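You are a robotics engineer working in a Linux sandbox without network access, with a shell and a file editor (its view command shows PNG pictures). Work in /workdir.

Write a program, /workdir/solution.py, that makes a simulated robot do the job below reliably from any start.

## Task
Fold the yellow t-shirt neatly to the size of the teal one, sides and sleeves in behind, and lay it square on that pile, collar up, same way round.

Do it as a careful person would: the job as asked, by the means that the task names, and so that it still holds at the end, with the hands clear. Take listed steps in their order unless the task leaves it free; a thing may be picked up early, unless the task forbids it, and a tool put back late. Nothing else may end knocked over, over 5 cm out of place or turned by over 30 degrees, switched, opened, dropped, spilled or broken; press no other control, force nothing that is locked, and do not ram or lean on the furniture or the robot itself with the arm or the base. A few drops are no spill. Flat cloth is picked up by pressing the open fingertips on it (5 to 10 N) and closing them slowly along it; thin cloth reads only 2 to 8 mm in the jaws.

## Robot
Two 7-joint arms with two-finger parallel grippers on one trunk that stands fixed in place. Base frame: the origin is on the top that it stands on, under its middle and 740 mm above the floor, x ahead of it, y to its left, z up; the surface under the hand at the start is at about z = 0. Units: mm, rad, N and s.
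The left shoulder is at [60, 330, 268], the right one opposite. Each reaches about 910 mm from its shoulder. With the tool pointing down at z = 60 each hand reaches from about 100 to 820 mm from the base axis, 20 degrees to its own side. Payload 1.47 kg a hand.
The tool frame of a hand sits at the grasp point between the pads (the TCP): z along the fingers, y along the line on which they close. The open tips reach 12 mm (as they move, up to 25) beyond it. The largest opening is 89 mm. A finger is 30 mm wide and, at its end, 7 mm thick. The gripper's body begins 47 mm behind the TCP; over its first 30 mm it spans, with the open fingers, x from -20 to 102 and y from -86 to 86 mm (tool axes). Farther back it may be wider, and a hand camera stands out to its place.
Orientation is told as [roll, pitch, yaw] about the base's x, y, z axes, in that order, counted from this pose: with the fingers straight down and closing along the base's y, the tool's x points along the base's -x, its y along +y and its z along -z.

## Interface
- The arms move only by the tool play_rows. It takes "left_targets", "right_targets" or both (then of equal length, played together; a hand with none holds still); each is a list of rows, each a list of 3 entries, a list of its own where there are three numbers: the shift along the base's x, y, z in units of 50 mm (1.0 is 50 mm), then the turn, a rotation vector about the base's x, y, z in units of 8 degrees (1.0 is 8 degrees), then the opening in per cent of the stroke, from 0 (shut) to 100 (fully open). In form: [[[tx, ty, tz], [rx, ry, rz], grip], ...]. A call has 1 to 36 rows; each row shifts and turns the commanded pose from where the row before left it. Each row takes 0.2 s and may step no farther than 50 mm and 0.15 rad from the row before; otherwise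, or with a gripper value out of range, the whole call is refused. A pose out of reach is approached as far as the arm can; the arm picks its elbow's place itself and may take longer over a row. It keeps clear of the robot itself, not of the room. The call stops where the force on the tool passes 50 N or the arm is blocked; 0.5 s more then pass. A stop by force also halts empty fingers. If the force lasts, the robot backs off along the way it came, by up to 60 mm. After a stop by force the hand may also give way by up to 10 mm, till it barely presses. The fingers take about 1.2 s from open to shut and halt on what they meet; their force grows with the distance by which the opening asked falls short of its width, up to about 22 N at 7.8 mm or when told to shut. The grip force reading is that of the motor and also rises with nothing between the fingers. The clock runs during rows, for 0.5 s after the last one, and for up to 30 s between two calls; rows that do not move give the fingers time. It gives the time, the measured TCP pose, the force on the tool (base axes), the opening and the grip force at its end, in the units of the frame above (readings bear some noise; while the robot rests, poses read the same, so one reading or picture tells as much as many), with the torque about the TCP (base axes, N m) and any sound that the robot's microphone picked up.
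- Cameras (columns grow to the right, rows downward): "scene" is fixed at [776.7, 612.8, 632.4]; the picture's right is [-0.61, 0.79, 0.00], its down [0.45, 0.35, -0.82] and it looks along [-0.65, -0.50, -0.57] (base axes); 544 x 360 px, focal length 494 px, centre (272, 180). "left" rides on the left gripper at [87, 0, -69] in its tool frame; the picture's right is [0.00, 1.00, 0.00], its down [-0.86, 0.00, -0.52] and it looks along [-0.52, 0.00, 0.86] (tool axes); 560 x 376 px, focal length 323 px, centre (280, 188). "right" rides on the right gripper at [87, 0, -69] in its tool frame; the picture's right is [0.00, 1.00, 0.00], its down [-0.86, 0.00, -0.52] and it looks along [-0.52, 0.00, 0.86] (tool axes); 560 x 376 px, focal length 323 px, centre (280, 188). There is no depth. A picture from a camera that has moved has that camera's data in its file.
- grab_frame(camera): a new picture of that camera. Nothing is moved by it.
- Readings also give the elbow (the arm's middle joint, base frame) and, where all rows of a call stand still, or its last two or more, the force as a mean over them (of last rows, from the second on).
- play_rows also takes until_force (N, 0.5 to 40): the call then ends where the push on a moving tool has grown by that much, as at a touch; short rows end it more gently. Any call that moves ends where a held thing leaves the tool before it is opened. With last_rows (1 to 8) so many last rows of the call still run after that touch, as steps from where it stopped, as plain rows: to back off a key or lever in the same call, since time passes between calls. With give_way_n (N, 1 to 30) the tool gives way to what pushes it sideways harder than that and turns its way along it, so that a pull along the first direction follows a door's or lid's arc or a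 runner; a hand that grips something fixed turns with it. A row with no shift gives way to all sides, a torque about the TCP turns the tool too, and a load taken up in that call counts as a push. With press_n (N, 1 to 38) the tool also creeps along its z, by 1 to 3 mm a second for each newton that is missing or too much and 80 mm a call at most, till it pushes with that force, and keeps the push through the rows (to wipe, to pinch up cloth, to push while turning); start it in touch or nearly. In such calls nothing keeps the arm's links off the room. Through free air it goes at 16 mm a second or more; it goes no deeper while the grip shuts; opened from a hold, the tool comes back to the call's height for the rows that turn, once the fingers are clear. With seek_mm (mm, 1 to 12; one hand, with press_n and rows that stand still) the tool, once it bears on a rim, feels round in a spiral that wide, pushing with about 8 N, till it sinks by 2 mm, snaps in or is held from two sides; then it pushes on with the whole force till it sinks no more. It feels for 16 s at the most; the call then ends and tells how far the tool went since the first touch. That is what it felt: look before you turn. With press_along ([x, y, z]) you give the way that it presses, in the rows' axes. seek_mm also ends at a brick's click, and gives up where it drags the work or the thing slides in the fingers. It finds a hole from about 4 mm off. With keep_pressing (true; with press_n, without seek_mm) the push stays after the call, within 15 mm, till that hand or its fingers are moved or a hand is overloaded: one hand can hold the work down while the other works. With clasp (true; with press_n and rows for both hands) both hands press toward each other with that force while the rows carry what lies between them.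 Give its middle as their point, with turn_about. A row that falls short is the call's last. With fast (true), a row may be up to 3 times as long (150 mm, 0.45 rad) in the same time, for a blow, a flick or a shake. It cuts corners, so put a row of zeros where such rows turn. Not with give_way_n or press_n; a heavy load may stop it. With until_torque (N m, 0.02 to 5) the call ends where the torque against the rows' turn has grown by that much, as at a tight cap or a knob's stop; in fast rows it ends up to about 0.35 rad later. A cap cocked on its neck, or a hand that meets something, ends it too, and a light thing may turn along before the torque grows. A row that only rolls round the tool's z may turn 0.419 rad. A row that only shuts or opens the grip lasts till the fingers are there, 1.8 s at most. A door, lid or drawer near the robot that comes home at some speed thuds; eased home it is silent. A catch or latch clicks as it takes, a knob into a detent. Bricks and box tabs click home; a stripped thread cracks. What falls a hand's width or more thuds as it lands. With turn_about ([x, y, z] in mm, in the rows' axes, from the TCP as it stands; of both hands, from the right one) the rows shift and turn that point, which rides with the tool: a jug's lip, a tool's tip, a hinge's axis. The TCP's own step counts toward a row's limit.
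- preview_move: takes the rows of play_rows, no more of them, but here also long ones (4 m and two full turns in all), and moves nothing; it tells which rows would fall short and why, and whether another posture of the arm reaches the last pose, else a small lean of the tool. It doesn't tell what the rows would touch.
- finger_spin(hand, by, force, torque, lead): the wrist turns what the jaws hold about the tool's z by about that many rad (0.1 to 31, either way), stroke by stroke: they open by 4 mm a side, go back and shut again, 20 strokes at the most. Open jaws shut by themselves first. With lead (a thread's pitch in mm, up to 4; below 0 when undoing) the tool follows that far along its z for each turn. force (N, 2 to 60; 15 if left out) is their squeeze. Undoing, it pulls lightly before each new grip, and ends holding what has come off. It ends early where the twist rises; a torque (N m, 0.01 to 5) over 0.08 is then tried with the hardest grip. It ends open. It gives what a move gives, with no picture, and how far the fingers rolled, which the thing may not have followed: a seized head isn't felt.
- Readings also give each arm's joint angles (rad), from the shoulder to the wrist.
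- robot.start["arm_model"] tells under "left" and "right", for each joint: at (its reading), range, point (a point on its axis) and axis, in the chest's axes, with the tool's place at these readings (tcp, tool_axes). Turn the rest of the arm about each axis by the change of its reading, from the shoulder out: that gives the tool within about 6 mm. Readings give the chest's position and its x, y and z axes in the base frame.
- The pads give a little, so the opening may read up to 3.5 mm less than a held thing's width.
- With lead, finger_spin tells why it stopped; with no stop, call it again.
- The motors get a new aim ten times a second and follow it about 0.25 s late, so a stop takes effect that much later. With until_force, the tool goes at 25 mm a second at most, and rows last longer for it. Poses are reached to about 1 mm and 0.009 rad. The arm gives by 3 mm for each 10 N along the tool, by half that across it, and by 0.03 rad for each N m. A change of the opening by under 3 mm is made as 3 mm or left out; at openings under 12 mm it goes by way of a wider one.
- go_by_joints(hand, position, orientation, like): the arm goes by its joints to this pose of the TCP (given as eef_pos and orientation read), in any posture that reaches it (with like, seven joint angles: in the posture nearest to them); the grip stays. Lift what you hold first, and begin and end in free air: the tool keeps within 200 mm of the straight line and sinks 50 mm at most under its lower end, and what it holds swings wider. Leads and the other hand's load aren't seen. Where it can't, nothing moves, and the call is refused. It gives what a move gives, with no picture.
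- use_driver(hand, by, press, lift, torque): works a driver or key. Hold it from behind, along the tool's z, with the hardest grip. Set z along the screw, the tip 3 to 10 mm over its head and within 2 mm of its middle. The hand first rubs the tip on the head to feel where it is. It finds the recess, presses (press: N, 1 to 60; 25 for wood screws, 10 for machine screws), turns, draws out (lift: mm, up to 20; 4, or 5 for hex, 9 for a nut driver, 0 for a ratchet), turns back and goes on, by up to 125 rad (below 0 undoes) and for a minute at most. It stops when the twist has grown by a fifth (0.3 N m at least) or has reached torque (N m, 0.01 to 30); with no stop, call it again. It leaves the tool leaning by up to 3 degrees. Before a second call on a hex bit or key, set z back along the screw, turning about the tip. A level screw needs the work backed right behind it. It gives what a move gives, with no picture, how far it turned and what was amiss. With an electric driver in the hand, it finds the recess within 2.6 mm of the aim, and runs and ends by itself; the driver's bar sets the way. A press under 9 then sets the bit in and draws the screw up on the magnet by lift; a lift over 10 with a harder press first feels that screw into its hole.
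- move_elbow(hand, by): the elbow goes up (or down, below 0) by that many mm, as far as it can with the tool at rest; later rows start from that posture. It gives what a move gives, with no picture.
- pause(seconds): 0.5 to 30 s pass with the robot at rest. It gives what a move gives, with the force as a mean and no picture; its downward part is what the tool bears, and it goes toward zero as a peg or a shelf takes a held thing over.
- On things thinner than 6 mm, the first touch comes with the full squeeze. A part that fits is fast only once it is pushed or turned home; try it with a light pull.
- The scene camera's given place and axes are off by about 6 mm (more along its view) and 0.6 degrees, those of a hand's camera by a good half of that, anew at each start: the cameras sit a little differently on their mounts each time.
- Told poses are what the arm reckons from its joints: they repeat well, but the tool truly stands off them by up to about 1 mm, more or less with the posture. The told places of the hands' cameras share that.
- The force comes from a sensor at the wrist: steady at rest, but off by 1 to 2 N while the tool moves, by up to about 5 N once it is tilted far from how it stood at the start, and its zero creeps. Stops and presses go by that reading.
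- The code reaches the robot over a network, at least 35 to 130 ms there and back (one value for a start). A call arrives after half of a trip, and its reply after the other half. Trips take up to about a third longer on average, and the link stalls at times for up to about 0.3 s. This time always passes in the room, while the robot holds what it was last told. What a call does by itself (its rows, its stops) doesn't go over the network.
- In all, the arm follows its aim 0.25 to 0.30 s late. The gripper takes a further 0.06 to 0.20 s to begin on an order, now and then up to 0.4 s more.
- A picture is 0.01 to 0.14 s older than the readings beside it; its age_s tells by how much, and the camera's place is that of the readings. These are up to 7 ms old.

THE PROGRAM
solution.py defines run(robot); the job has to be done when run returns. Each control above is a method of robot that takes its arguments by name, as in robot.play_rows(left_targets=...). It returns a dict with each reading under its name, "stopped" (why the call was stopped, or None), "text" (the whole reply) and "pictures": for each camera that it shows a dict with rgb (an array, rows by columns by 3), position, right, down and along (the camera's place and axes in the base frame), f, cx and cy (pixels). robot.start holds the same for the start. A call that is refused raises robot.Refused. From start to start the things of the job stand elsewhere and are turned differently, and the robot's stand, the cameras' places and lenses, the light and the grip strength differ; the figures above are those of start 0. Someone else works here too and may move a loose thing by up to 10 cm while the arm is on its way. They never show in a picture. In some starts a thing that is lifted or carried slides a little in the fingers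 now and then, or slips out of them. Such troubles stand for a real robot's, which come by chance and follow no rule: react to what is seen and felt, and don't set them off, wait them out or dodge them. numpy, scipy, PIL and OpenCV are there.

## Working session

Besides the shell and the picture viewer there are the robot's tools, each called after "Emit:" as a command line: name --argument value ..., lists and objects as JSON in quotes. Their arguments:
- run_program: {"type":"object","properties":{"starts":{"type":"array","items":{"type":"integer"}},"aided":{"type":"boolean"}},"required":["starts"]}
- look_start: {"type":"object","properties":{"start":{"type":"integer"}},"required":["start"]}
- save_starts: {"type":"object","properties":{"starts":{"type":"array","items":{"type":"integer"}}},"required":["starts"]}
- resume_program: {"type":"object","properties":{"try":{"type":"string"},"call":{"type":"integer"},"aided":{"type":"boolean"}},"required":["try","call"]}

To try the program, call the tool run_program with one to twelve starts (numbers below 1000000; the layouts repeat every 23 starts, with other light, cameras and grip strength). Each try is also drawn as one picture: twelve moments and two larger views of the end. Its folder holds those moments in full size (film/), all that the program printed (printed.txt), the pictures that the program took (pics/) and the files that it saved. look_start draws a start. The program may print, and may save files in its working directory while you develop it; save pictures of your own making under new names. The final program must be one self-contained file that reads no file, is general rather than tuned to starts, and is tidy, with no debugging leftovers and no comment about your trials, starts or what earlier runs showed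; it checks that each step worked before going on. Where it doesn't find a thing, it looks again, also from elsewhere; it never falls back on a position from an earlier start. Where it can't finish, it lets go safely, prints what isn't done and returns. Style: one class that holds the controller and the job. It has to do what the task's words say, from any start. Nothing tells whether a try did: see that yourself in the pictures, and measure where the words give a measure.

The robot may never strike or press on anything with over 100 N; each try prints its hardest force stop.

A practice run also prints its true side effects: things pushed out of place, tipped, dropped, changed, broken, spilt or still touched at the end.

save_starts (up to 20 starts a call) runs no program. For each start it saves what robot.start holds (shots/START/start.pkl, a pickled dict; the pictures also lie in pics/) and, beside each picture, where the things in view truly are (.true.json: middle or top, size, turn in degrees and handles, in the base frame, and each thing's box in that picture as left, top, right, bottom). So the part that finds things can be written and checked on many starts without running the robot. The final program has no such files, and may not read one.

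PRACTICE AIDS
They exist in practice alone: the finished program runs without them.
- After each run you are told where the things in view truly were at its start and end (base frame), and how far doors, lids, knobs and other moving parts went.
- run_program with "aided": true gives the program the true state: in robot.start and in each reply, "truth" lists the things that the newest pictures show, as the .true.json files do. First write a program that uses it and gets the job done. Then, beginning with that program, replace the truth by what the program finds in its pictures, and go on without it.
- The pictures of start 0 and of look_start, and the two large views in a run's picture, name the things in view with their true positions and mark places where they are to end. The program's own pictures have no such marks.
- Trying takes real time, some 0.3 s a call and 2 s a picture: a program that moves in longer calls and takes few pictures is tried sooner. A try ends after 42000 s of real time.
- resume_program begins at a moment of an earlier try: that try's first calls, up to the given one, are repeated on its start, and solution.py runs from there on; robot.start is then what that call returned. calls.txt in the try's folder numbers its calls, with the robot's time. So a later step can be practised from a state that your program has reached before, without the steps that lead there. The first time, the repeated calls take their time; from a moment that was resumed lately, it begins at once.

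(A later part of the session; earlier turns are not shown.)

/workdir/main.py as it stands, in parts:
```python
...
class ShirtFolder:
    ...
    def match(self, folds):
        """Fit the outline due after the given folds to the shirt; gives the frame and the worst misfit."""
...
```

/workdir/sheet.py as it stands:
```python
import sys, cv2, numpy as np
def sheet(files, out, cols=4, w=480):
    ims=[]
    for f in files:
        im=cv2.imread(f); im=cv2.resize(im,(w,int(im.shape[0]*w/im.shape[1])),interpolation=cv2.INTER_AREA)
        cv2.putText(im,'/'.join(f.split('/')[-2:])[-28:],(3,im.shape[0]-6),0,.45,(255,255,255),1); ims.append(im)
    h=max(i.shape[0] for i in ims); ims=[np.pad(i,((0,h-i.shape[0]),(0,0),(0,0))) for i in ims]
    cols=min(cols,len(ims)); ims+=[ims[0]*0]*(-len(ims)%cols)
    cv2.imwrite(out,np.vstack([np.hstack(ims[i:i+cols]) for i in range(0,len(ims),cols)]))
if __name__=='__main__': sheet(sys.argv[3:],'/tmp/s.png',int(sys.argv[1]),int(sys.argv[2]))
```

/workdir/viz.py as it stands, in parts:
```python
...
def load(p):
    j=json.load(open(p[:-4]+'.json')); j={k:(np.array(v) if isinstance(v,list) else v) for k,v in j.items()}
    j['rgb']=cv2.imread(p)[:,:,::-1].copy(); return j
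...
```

View /tmp/s.png

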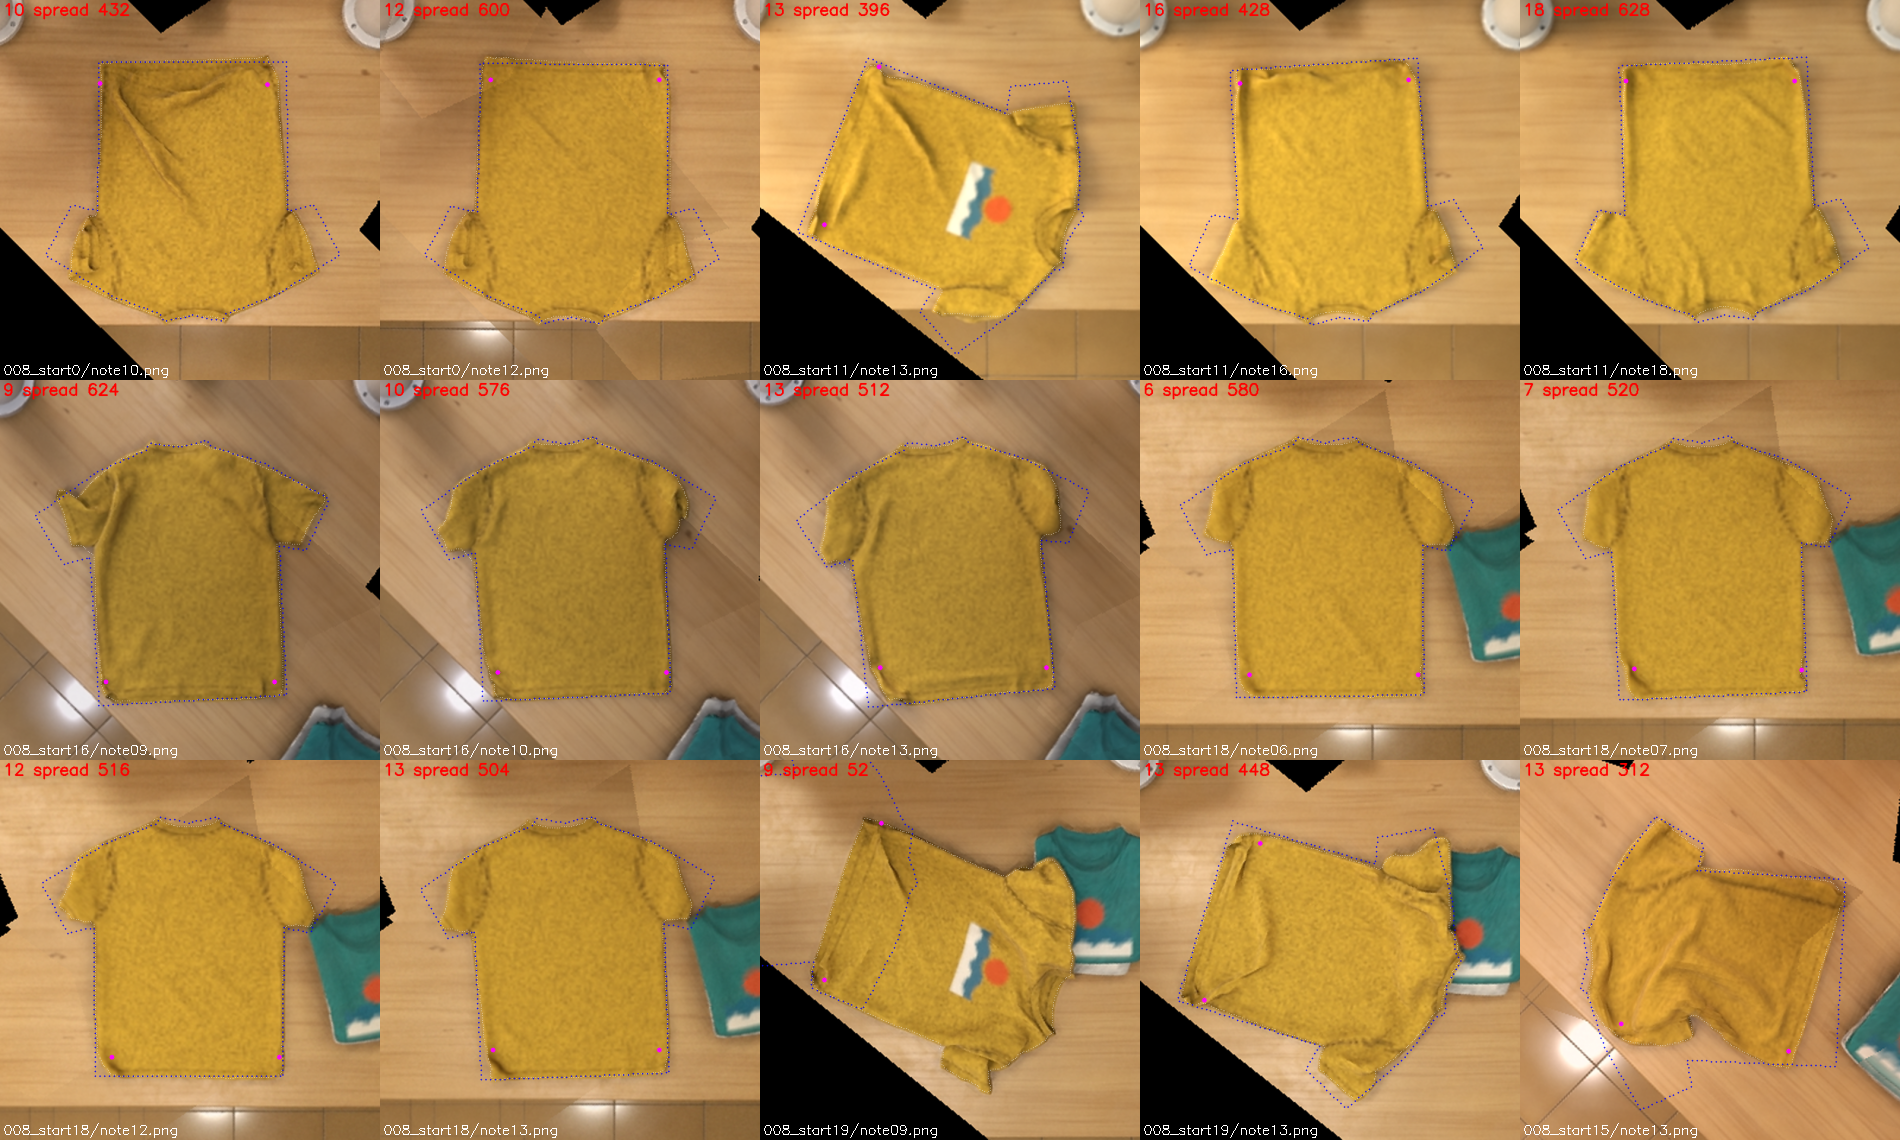

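```bash
cd /workdir; python3 - <<'E'
import glob,re,os
fs=[]
for d in sorted(glob.glob('runs/008_start*')):
    prev=None
    for l in open(d+'/log.txt'):
        m=re.match(r'NOTE (\d+) (\w+)',l)
        if m:
            if m[2]=='spread' and prev=='drawn': fs.append(f"{d}/note{int(m[1]):02d}.png")
            prev=m[2]
print(len(fs))
open('/tmp/diag.txt','w').write(' '.join(fs))
os.system('python3 sheet.py 7 285 '+' '.join(fs[:28])+'; mv /tmp/s.png /tmp/s1.png; python3 sheet.py 7 285 '+' '.join(fs[28:]))
E
```

```text
47
```

View /tmp/s1.png

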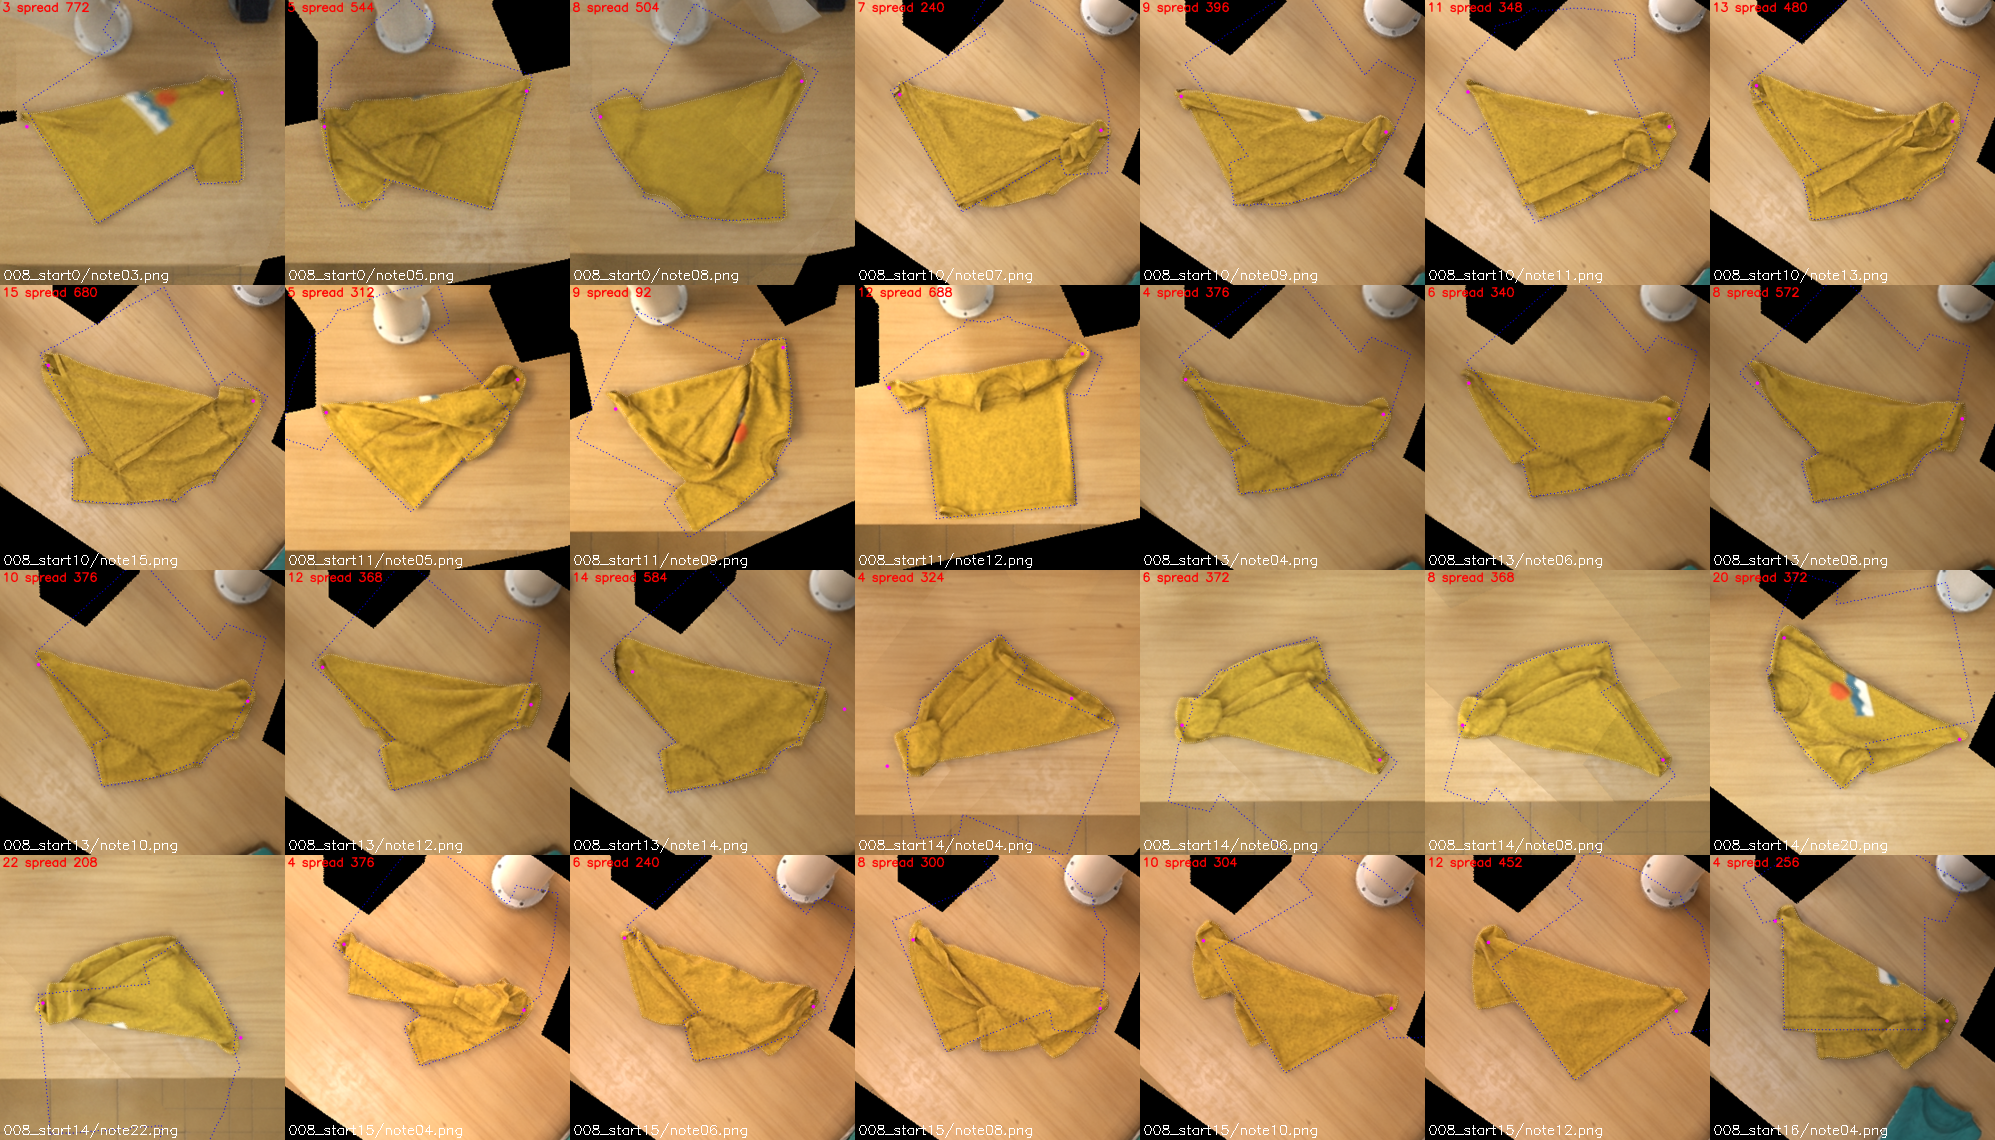

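View /tmp/s.png

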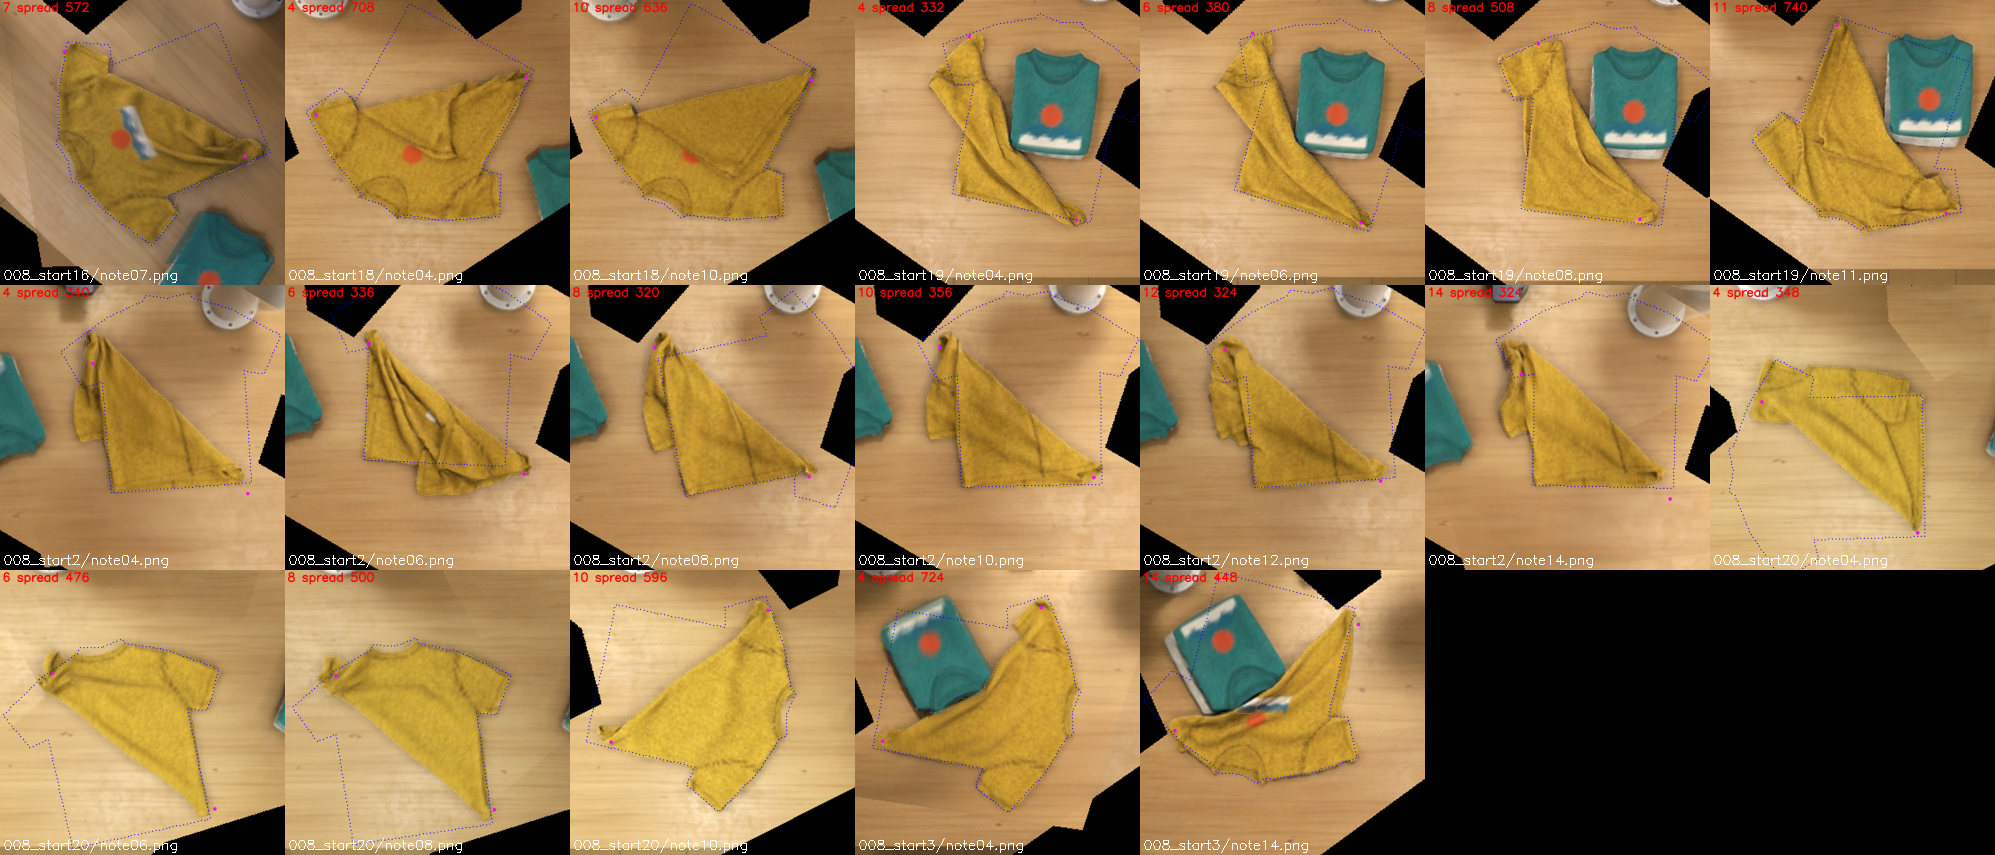

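```bash
cd /workdir; grep -A1 -E "^NOTE (6|7|12|13) " runs/008_start18/log.txt | cut -c1-420; grep -A1 -E "^NOTE (12) " runs/008_start0/log.txt | cut -c1-420; python3 - <<'E'
import numpy as np, cv2
for f in ['runs/008_start18/view06.npz','runs/008_start18/view07.npz','runs/008_start18/view12.npz','runs/008_start18/view13.npz','runs/008_start0/view12.npz']:
    d=np.load(f); r=d['rim']; print(f, np.round([r.real.min(), r.real.max(), r.imag.min(), r.imag.max()]), np.ptp(r.real).round(), np.ptp(r.imag).round(), cv2.minAreaRect(np.c_[r.real,r.imag].astype(np.float32)))
E
grep -o "^VARIANT = .*" runs/008_start18/solution.py | cut -c1-2000; cat shots/18/*.true.json 2>/dev/null | head -40; ls shots/18 shots/18/pics
```

```text
NOTE 6 spread score=580.0 hems=[1.0, 1.0] sleeves=[0.0, 0.0] front=0.0 flat=0.0 ends=[(658.38+81.02j), (658.21-201.25j)] at (257-73j) 1
  truth {'centre': [465.0, -71.0, 4.0], 'corners': [[333.0, 119.0, 7.0], [320.0, -256.0, 7.0], [685.0, -206.0, 8.0], [690.0, 90.0, 8.0]], 'top_z': 23.0, 'own_corners': [[690.0, 90.0, 8.0], [677.0, -206.0, 11.0], [371.0, -223.0, 1.0], [376.0, 94.0, 1.0]], 'lies_open': 0.94, 'neck': [265.0, -74.0, 2.0]}
--
NOTE 7 spread score=520.0 hems=[1.0, 1.0] sleeves=[0.0, 0.0] front=0.0 flat=0.0 ends=[(659.05+80.28j), (658.63-201.17j)] at (267-89j) 3
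  truth {'centre': [478.0, -80.0, 4.0], 'corners': [[335.0, 105.0, 11.0], [339.0, -271.0, 9.0], [702.0, -204.0, 10.0], [691.0, 86.0, 2.0]], 'top_z': 23.0, 'own_corners': [[691.0, 86.0, 2.0], [693.0, -202.0, 11.0], [389.0, -243.0, 1.0], [382.0, 90.0, 1.0]], 'lies_open': 0.93, 'neck': [278.0, -91.0, 2.0]}
--
NOTE 12 spread score=516.0 hems=[1.0, 1.0] sleeves=[0.0, 0.0] front=0.0 flat=0.0 ends=[(657.08+80.35j), (658.18-201.58j)] at (254-73j) 0
  truth {'centre': [463.0, -73.0, 4.0], 'corners': [[322.0, 108.0, 8.0], [317.0, -258.0, 12.0], [683.0, -207.0, 2.0], [683.0, 85.0, 2.0]], 'top_z': 23.0, 'own_corners': [[683.0, 85.0, 2.0], [669.0, -210.0, 13.0], [376.0, -247.0, 1.0], [375.0, 86.0, 1.0]], 'lies_open': 0.94, 'neck': [264.0, -75.0, 2.0]}
--
NOTE 13 spread score=504.0 hems=[1.0, 1.0] sleeves=[0.0, 0.0] front=0.0 flat=0.0 ends=[(657.92+80.65j), (658.51-200.45j)] at (266-79j) 2
  truth {'centre': [475.0, -74.0, 4.0], 'corners': [[330.0, 107.0, 7.0], [343.0, -269.0, 9.0], [701.0, -201.0, 23.0], [687.0, 91.0, 2.0]], 'top_z': 24.0, 'own_corners': [[687.0, 91.0, 2.0], [695.0, -194.0, 17.0], [397.0, -237.0, 1.0], [374.0, 83.0, 1.0]], 'lies_open': 0.94, 'neck': [277.0, -90.0, 2.0]}
NOTE 12 spread score=600.0 hems=[1.0, 1.0] sleeves=[0.0, 0.0] front=0.0 flat=0.0 ends=[(179.82+141.52j), (179.25-142.38j)] at (591-6j) 179
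  truth {'centre': [381.0, -3.0, 3.0], 'corners': [[156.0, 151.0, 5.0], [148.0, -151.0, 4.0], [514.0, -212.0, 5.0], [515.0, 204.0, 9.0]], 'top_z': 27.0, 'own_corners': [[148.0, -151.0, 4.0], [164.0, 149.0, 11.0], [517.0, 170.0, 13.0], [502.0, -187.0, 18.0]], 'lies_open': 0.96, 'neck': [581.0, -7.0, 2.0]}
runs/008_start18/view06.npz [ 259.  696. -276.  142.] 437.0 418.0 ((477.32720947265625, -67.06028747558594), (418.0081481933594, 437.1974182128906), 89.93794250488281)
runs/008_start18/view07.npz [ 273.  709. -288.  132.] 437.0 420.0 ((488.7590637207031, -75.50459289550781), (433.13922119140625, 420.52349853515625), 2.0128157138824463)
runs/008_start18/view12.npz [ 257.  694. -290.  139.] 437.0 429.0 ((475.1337890625, -76.788330078125), (429.38580322265625, 434.6725158691406), 88.74429321289062)
runs/008_start18/view13.npz [ 268.  709. -288.  134.] 441.0 422.0 ((487.17474365234375, -74.89910888671875), (435.53515625, 422.8068542480469), 1.9683923721313477)
runs/008_start0/view12.npz [ 142.  591. -221.  200.] 449.0 421.0 ((369.0644226074219, -5.5043182373046875), (421.38848876953125, 444.4461364746094), 87.81559753417969)
VARIANT = {20: {'HALF_END': -1, 'STACK': (1,), 'MISFIT': 150.0}, 18: {'HALF_END': 1, 'STACK': (2, 1), 'SCAN': [400, 600], 'MISFIT': 150.0}, 19: {'HALF_END': -1, 'HALF_ARC': 0.18, 'STACK': (2, 1), 'ARC': 0.25, 'MISFIT': 150.0}, 2: {'HALF_END': 1, 'STACK': (1,), 'TOGETHER': False, 'MISFIT': 150.0}, 3: {'HALF_END': -1, 'STACK': (1,), 'PACKET_GRASP': (60.0, 80.0), 'PACKET_WIPE': 1.0, 'WIPE': 0.0, 'MISFIT': 150.0}, 14: {'HALF_END': 1, 'STACK': (1,), 'PACKET_GRASP': (60.0, 80.0), 'PACKET_WIPE': 1.0, 'SCAN': [(400+200j), (560+150j)], 'MISFIT': 150.0}, 10: {'HALF_END': -1, 'HALF_ARC': 0.18, 'STACK': (1,), 'PACKET_GRASP': (32.0, 52.0), 'ARC': 0.42, 'MISFIT': 150.0},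 11: {'HALF_END': 1, 'STACK': (1,), 'PACKET_GRASP': (32.0, 52.0), 'SIDE_GRASP': (15.0, 30.0), 'HALF_WIPE': 0.0, 'MISFIT': 150.0}, 0: {'HALF_END': -1, 'HALF_ARC': 0.42, 'STACK': (1,), 'PACKET_WIPE': 1.0, 'ARC': 0.25, 'MISFIT': 150.0}, 15: {'HALF_END': 1, 'STACK': (1,), 'END': 1, 'PACKET_GRASP': (60.0, 80.0), 'SIDE_GRASP': (26.0, 42.0), 'MISFIT': 150.0}, 16: {'HALF_END': -1, 'HEM_GRASP': (36.0, 52.0), 'STACK': (1,), 'PRESS': 9.0, 'MISFIT': 150.0}, 13: {'HALF_END': 1, 'STACK': (1,), 'PACKET_WIPE': 1.0, 'SIDE_GRASP': (26.0, 42.0), 'HALF_ARC': 0.22, 'MISFIT': 150.0}}
shots/18:
pics
start.pkl

shots/18/pics:
000_left.json
000_left.png
000_left.true.json
000_right.json
000_right.png
000_right.true.json
000_scene.json
000_scene.png
000_scene.true.json
```

```bash
cd /workdir; awk '/^NOTE 5 /,/^NOTE 7 /' runs/008_start18/log.txt | cut -c1-210; grep -B14 -E "^NOTE [0-9]+ hitch the fingers" runs/008_start10/log.txt runs/008_start11/log.txt | cut -c1-230
```

```text
NOTE 5 spread score=840.0 hems=[1.0, 1.0] sleeves=[1.0, 1.0] front=0.0 flat=0.0 ends=[(245.21+32.93j), (325.66-421.71j)] at (160-228j) 11
  truth {'centre': [377.0, -187.0, 5.0], 'corners': [[223.0, 37.0, 7.0], [311.0, -445.0, 13.0], [608.0, -285.0, 11.0], [557.0, 9.0, 10.0]], 'top_z': 42.0, 'own_corners': [[557.0, 9.0, 10.0], [593.0, -278.0, 4.0
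  plan span 282 cost 33 at (660-60j) way -0 side -1
  #234 [3051|178.8] lay_out/lay_out/take n=19 L[558, 4, 100] F[0, 0, 0] w49.7/0 R[605, -282, 99] F[0, 0, 0] w49.7/0
  sight left (560+8j) (-2+2j)
  sight right (609-284j) 2j
  #237 [3061|180.1] lay_out/lay_out/take n=2 L[554, 5, 39] F[0, 0, 0] w49.7/0 R[603, -280, 39] F[0, 0, 0] w49.7/0
  #238 [3085|181.1] <genexpr>/lay_out/lay_out/take/pinch n=2 L[555, 5, 32] F[0, 0, 0] w49.7/0 R[604, -280, 33] F[0, 0, 0] w49.7/0
  #239 [3124|182.1] <genexpr>/lay_out/lay_out/take/pinch n=2 L[555, 6, 26] F[0, 0, 0] w49.7/0 R[604, -280, 28] F[0, 0, 1] w49.7/0
  #240 [3169|183.2] <genexpr>/lay_out/lay_out/take/pinch n=2 L[555, 4, 25] F[-2, 1, 6] w50.4/1 R[604, -280, 26] F[-1, -1, 6] w49.9/2
  #241 [3285|185.2] <genexpr>/lay_out/lay_out/take/pinch n=7 L[544, -12, 27] F[1, 1, 6] w3.2/4 R[586, -272, 28] F[2, 0, 6] w3.7/9
  #242 [3547|193.2] <genexpr>/lay_out/lay_out n=36 L[618, 81, 57] F[0, -1, 0] w3.2/5 R[618, -201, 58] F[0, 0, 0] w3.2/8
  #243 [3585|194.4] <genexpr>/lay_out/lay_out n=3 L[658, 81, 29] F[0, -1, 3] w3.2/6 R[658, -201, 28] F[-1, 0, 4] w3.2/8
  #245 [3703|197.9] lay_out/release/release n=2 L[659, 79, 29] F[0, 0, 1] w29.9/0 R[658, -202, 28] F[0, -1, 2] w30.4/0
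  #246 [3738|199.5] lay_out/release/release n=5 L[687, 82, 99] F[0, 0, 0] w29.9/0 R[688, -201, 102] F[0, 0, 0] w30.4/0
  #249 [3755|204.4] find_pile/find_pile/fly n=17 L[464, 242, 352] F[0, 0, 0] w88.8/0 R[261, -568, 324] F[0, 0, 0] w88.8/0
  pile (512+231j) yaw 104 size (177+214j) edges [(0, np.float64(742.0)), (90, np.float64(474.0))]
  #252 [3774|209.2] step/look/fly n=16 L[259, 567, 324] F[0, 0, 0] w88.8/0 R[408, -88, 522] F[0, 0, 0] w88.8/0
  #255 [3782|211.6] step/look/fly n=7 L[259, 568, 324] F[0, 0, 0] w88.8/0 R[593, 2, 521] F[-1, 0, 0] w88.8/0
NOTE 6 spread score=580.0 hems=[1.0, 1.0] sleeves=[0.0, 0.0] front=0.0 flat=0.0 ends=[(658.38+81.02j), (658.21-201.25j)] at (257-73j) 1
  truth {'centre': [465.0, -71.0, 4.0], 'corners': [[333.0, 119.0, 7.0], [320.0, -256.0, 7.0], [685.0, -206.0, 8.0], [690.0, 90.0, 8.0]], 'top_z': 23.0, 'own_corners': [[690.0, 90.0, 8.0], [677.0, -206.0, 11.0]
  plan span 282 cost 33 at (660-60j) way -0 side -1
  #258 [3800|216.5] lay_out/lay_out/take n=19 L[682, 84, 100] F[0, 1, 0] w49.9/0 R[668, -214, 99] F[0, 0, 0] w49.7/0
  sight left (685+88j) (-2+2j)
  sight right (670-217j) (-2+2j)
  #261 [3809|218.6] lay_out/lay_out/take n=2 L[679, 85, 38] F[0, 0, 0] w49.9/0 R[665, -209, 40] F[0, 0, 0] w49.7/0
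  #262 [3819|219.6] <genexpr>/lay_out/lay_out/take/pinch n=2 L[679, 86, 32] F[0, 0, 0] w49.9/0 R[665, -208, 34] F[-1, 0, 0] w49.7/0
  #263 [3835|220.6] <genexpr>/lay_out/lay_out/take/pinch n=2 L[679, 85, 26] F[0, 1, 0] w49.9/0 R[665, -208, 27] F[0, 0, 0] w49.7/0
  #264 [3859|221.7] <genexpr>/lay_out/lay_out/take/pinch n=2 L[680, 85, 25] F[-2, 0, 5] w50.4/1 R[665, -208, 24] F[-1, 0, 4] w49.9/1
  #265 [3924|223.7] <genexpr>/lay_out/lay_out/take/pinch n=7 L[670, 68, 27] F[1, 2, 7] w2.8/14 R[658, -190, 26] F[1, -1, 6] w3.9/10
  #266 [4270|232.3] <genexpr>/lay_out/lay_out n=36 L[587, 81, 88] F[0, -1, 0] w2.8/13 R[588, -201, 88] F[0, 2, 0] w3.9/10
  #267 [4335|234.3] <genexpr>/lay_out/lay_out n=7 L[659, 80, 29] F[-1, -1, 3] w2.8/13 R[659, -201, 28] F[0, 1, 3] w3.9/10
  #269 [4434|237.6] lay_out/release/release n=2 L[660, 80, 29] F[0, 0, 0] w29.7/0 R[659, -200, 28] F[0, 0, 2] w29.7/0
  #270 [4473|239.2] lay_out/release/release n=5 L[687, 81, 98] F[0, 0, 0] w29.7/0 R[686, -202, 100] F[0, 0, 0] w29.9/0
  #273 [4490|243.5] find_pile/find_pile/fly n=17 L[464, 241, 352] F[0, 0, 0] w88.3/0 R[261, -567, 325] F[0, 0, 0] w88.3/0
  pile (512+231j) yaw 104 size (177+213j) edges [(0, np.float64(742.0)), (90, np.float64(474.0))]
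  #276 [4504|247.6] step/look/fly n=16 L[259, 568, 324] F[0, 0, 0] w88.3/0 R[409, -88, 522] F[-1, 0, 0] w88.3/0
  #279 [4512|249.8] step/look/fly n=7 L[260, 568, 325] F[0, 0, -1] w88.3/0 R[598, -6, 522] F[0, 0, 0] w88.3/0
NOTE 7 spread score=520.0 hems=[1.0, 1.0] sleeves=[0.0, 0.0] front=0.0 flat=0.0 ends=[(659.05+80.28j), (658.63-201.17j)] at (267-89j) 3
runs/008_start10/log.txt-  #58 [1433|85.7] find_pile/find_pile/fly n=19 L[686, 386, 352] F[0, 1, 0] w88.8/0 R[260, -567, 324] F[0, 0, 0] w88.8/0
runs/008_start10/log.txt-  pile (764+393j) yaw 48 size (180+218j) edges [(-45, np.float64(538.0)), (45, np.float64(978.0)), (135, np.float64(286.0))]
runs/008_start10/log.txt-  #61 [1453|91.2] step/look/fly n=19 L[260, 566, 325] F[0, 0, 0] w88.8/0 R[326, -62, 522] F[0, 0, 0] w88.8/0
runs/008_start10/log.txt-NOTE 3 drawn score=473.13 ends=[(355.38-287.86j), (389.98+184j)]
runs/008_start10/log.txt-  truth {'centre': [361.0, -20.0, 14.0], 'corners': [[337.0, 174.0, 18.0], [345.0, -278.0, 24.0], [353.0, -292.0, 14.0], [501.0, 126.0, 2.0]], 'top_z': 46.0, 'own_corners': [[348.0, -271.0, 19.0], [334.0, 
runs/008_start10/log.txt-  plan span 433 cost 2 at (300+90j) way 170 side 1
runs/008_start10/log.txt-  #64 [1470|95.5] lay_out/lay_out/take n=13 L[390, 180, 98] F[0, 1, 0] w49.6/0 R[355, -282, 100] F[0, 0, 0] w50.0/0
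runs/008_start10/log.txt-  sight left (390+184j) (4+4j)
runs/008_start10/log.txt-  sight right (355-288j) (-6-24j)
runs/008_start10/log.txt-  #67 [1532|97.8] lay_out/lay_out/take n=3 L[394, 182, 39] F[0, 0, 0] w49.6/0 R[348, -307, 39] F[0, 0, 0] w50.0/0
runs/008_start10/log.txt-  #68 [1566|98.9] <genexpr>/lay_out/lay_out/take/pinch n=2 L[394, 182, 34] F[1, 0, 0] w49.6/0 R[348, -307, 33] F[0, 0, 1] w50.0/0
runs/008_start10/log.txt-  #69 [1600|99.9] <genexpr>/lay_out/lay_out/take/pinch n=2 L[394, 182, 28] F[0, 1, 0] w49.6/0 R[348, -307, 30] F[0, 0, 0] w50.0/0
runs/008_start10/log.txt-  #70 [1639|101.1] <genexpr>/lay_out/lay_out/take/pinch n=2 L[395, 181, 25] F[-2, 0, 7] w50.4/1 R[349, -307, 26] F[0, 0, 4] w50.4/1
runs/008_start10/log.txt-  #71 [1713|103.2] <genexpr>/lay_out/lay_out/take/pinch n=7 L[395, 160, 28] F[2, 1, 6] w3.2/7 R[347, -286, 28] F[-1, -1, 7] w0.0/20
runs/008_start10/log.txt:NOTE 4 hitch the fingers caught no cloth 
--
runs/008_start11/log.txt-  pile (396+780j) yaw 86 size (174+208j) edges [(0, np.float64(590.0)), (90, np.float64(970.0)), (-90, np.float64(670.0))]
runs/008_start11/log.txt-  #290 [8502|465.6] step/look/fly n=20 L[348, 108, 522] F[0, 0, 1] w88.8/0 R[259, -567, 324] F[0, 1, 1] w88.8/0
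runs/008_start11/log.txt-NOTE 13 spread score=396.0 hems=[0.0, 0.0] sleeves=[0.0, 0.0] front=0.0 flat=0.0 ends=[(180.14-73.49j), (446.23-165.66j)] at (476+253j) -112
runs/008_start11/log.txt-  truth {'centre': [392.0, 61.0, 3.0], 'corners': [[171.0, -90.0, 4.0], [459.0, -195.0, 12.0], [598.0, 145.0, -4.0], [234.0, 255.0, 1.0]], 'top_z': 29.0, 'own_corners': [[175.0, -85.0, 12.0], [464.0, -187.
runs/008_start11/log.txt-  #292 preview genexpr>/draw_out/take/plan_take/approach/feasible: left hand would fall short: row 10, 11, 12, 13 (row 10: the arm would meet the other arm; short by 21.0 mm and 0.052 rad; another posture 
runs/008_start11/log.txt-  #293 preview genexpr>/draw_out/take/plan_take/approach/feasible: left hand would fall short: row 9, 10, 11, 12, 13 (row 9: the arm would meet the other arm; short by 18.0 mm and 0.052 rad; another postur
runs/008_start11/log.txt-  #296 [8532|470.6] <genexpr>/draw_out/take n=16 L[248, 249, 98] F[0, 0, 0] w50.0/0 R[260, -567, 324] F[0, 1, 0] w88.8/0
runs/008_start11/log.txt-  sight left (245+252j) 8j
runs/008_start11/log.txt-  #298 [8538|472.2] <genexpr>/draw_out/take n=2 L[249, 257, 49] F[0, 0, 1] w50.0/0
runs/008_start11/log.txt-  #299 [8546|473.2] open_out/<genexpr>/draw_out/take/pinch n=2 L[249, 257, 48] F[0, 0, 1] w50.0/0
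runs/008_start11/log.txt-  #300 [8552|474.0] open_out/<genexpr>/draw_out/take/pinch n=2 L[249, 257, 47] F[0, 0, 0] w50.0/0
runs/008_start11/log.txt-  #301 [8560|474.8] open_out/<genexpr>/draw_out/take/pinch n=2 L[249, 257, 46] F[0, 0, 1] w50.0/0
runs/008_start11/log.txt-  #302 [8566|475.6] open_out/<genexpr>/draw_out/take/pinch n=2 L[249, 257, 46] F[0, 0, 0] w50.0/0
runs/008_start11/log.txt-  #303 [8609|477.6] open_out/<genexpr>/draw_out/take/pinch n=7 L[265, 242, 41] F[0, 0, 1] w0.0/23
runs/008_start11/log.txt:NOTE 14 hitch the fingers caught no cloth 
```

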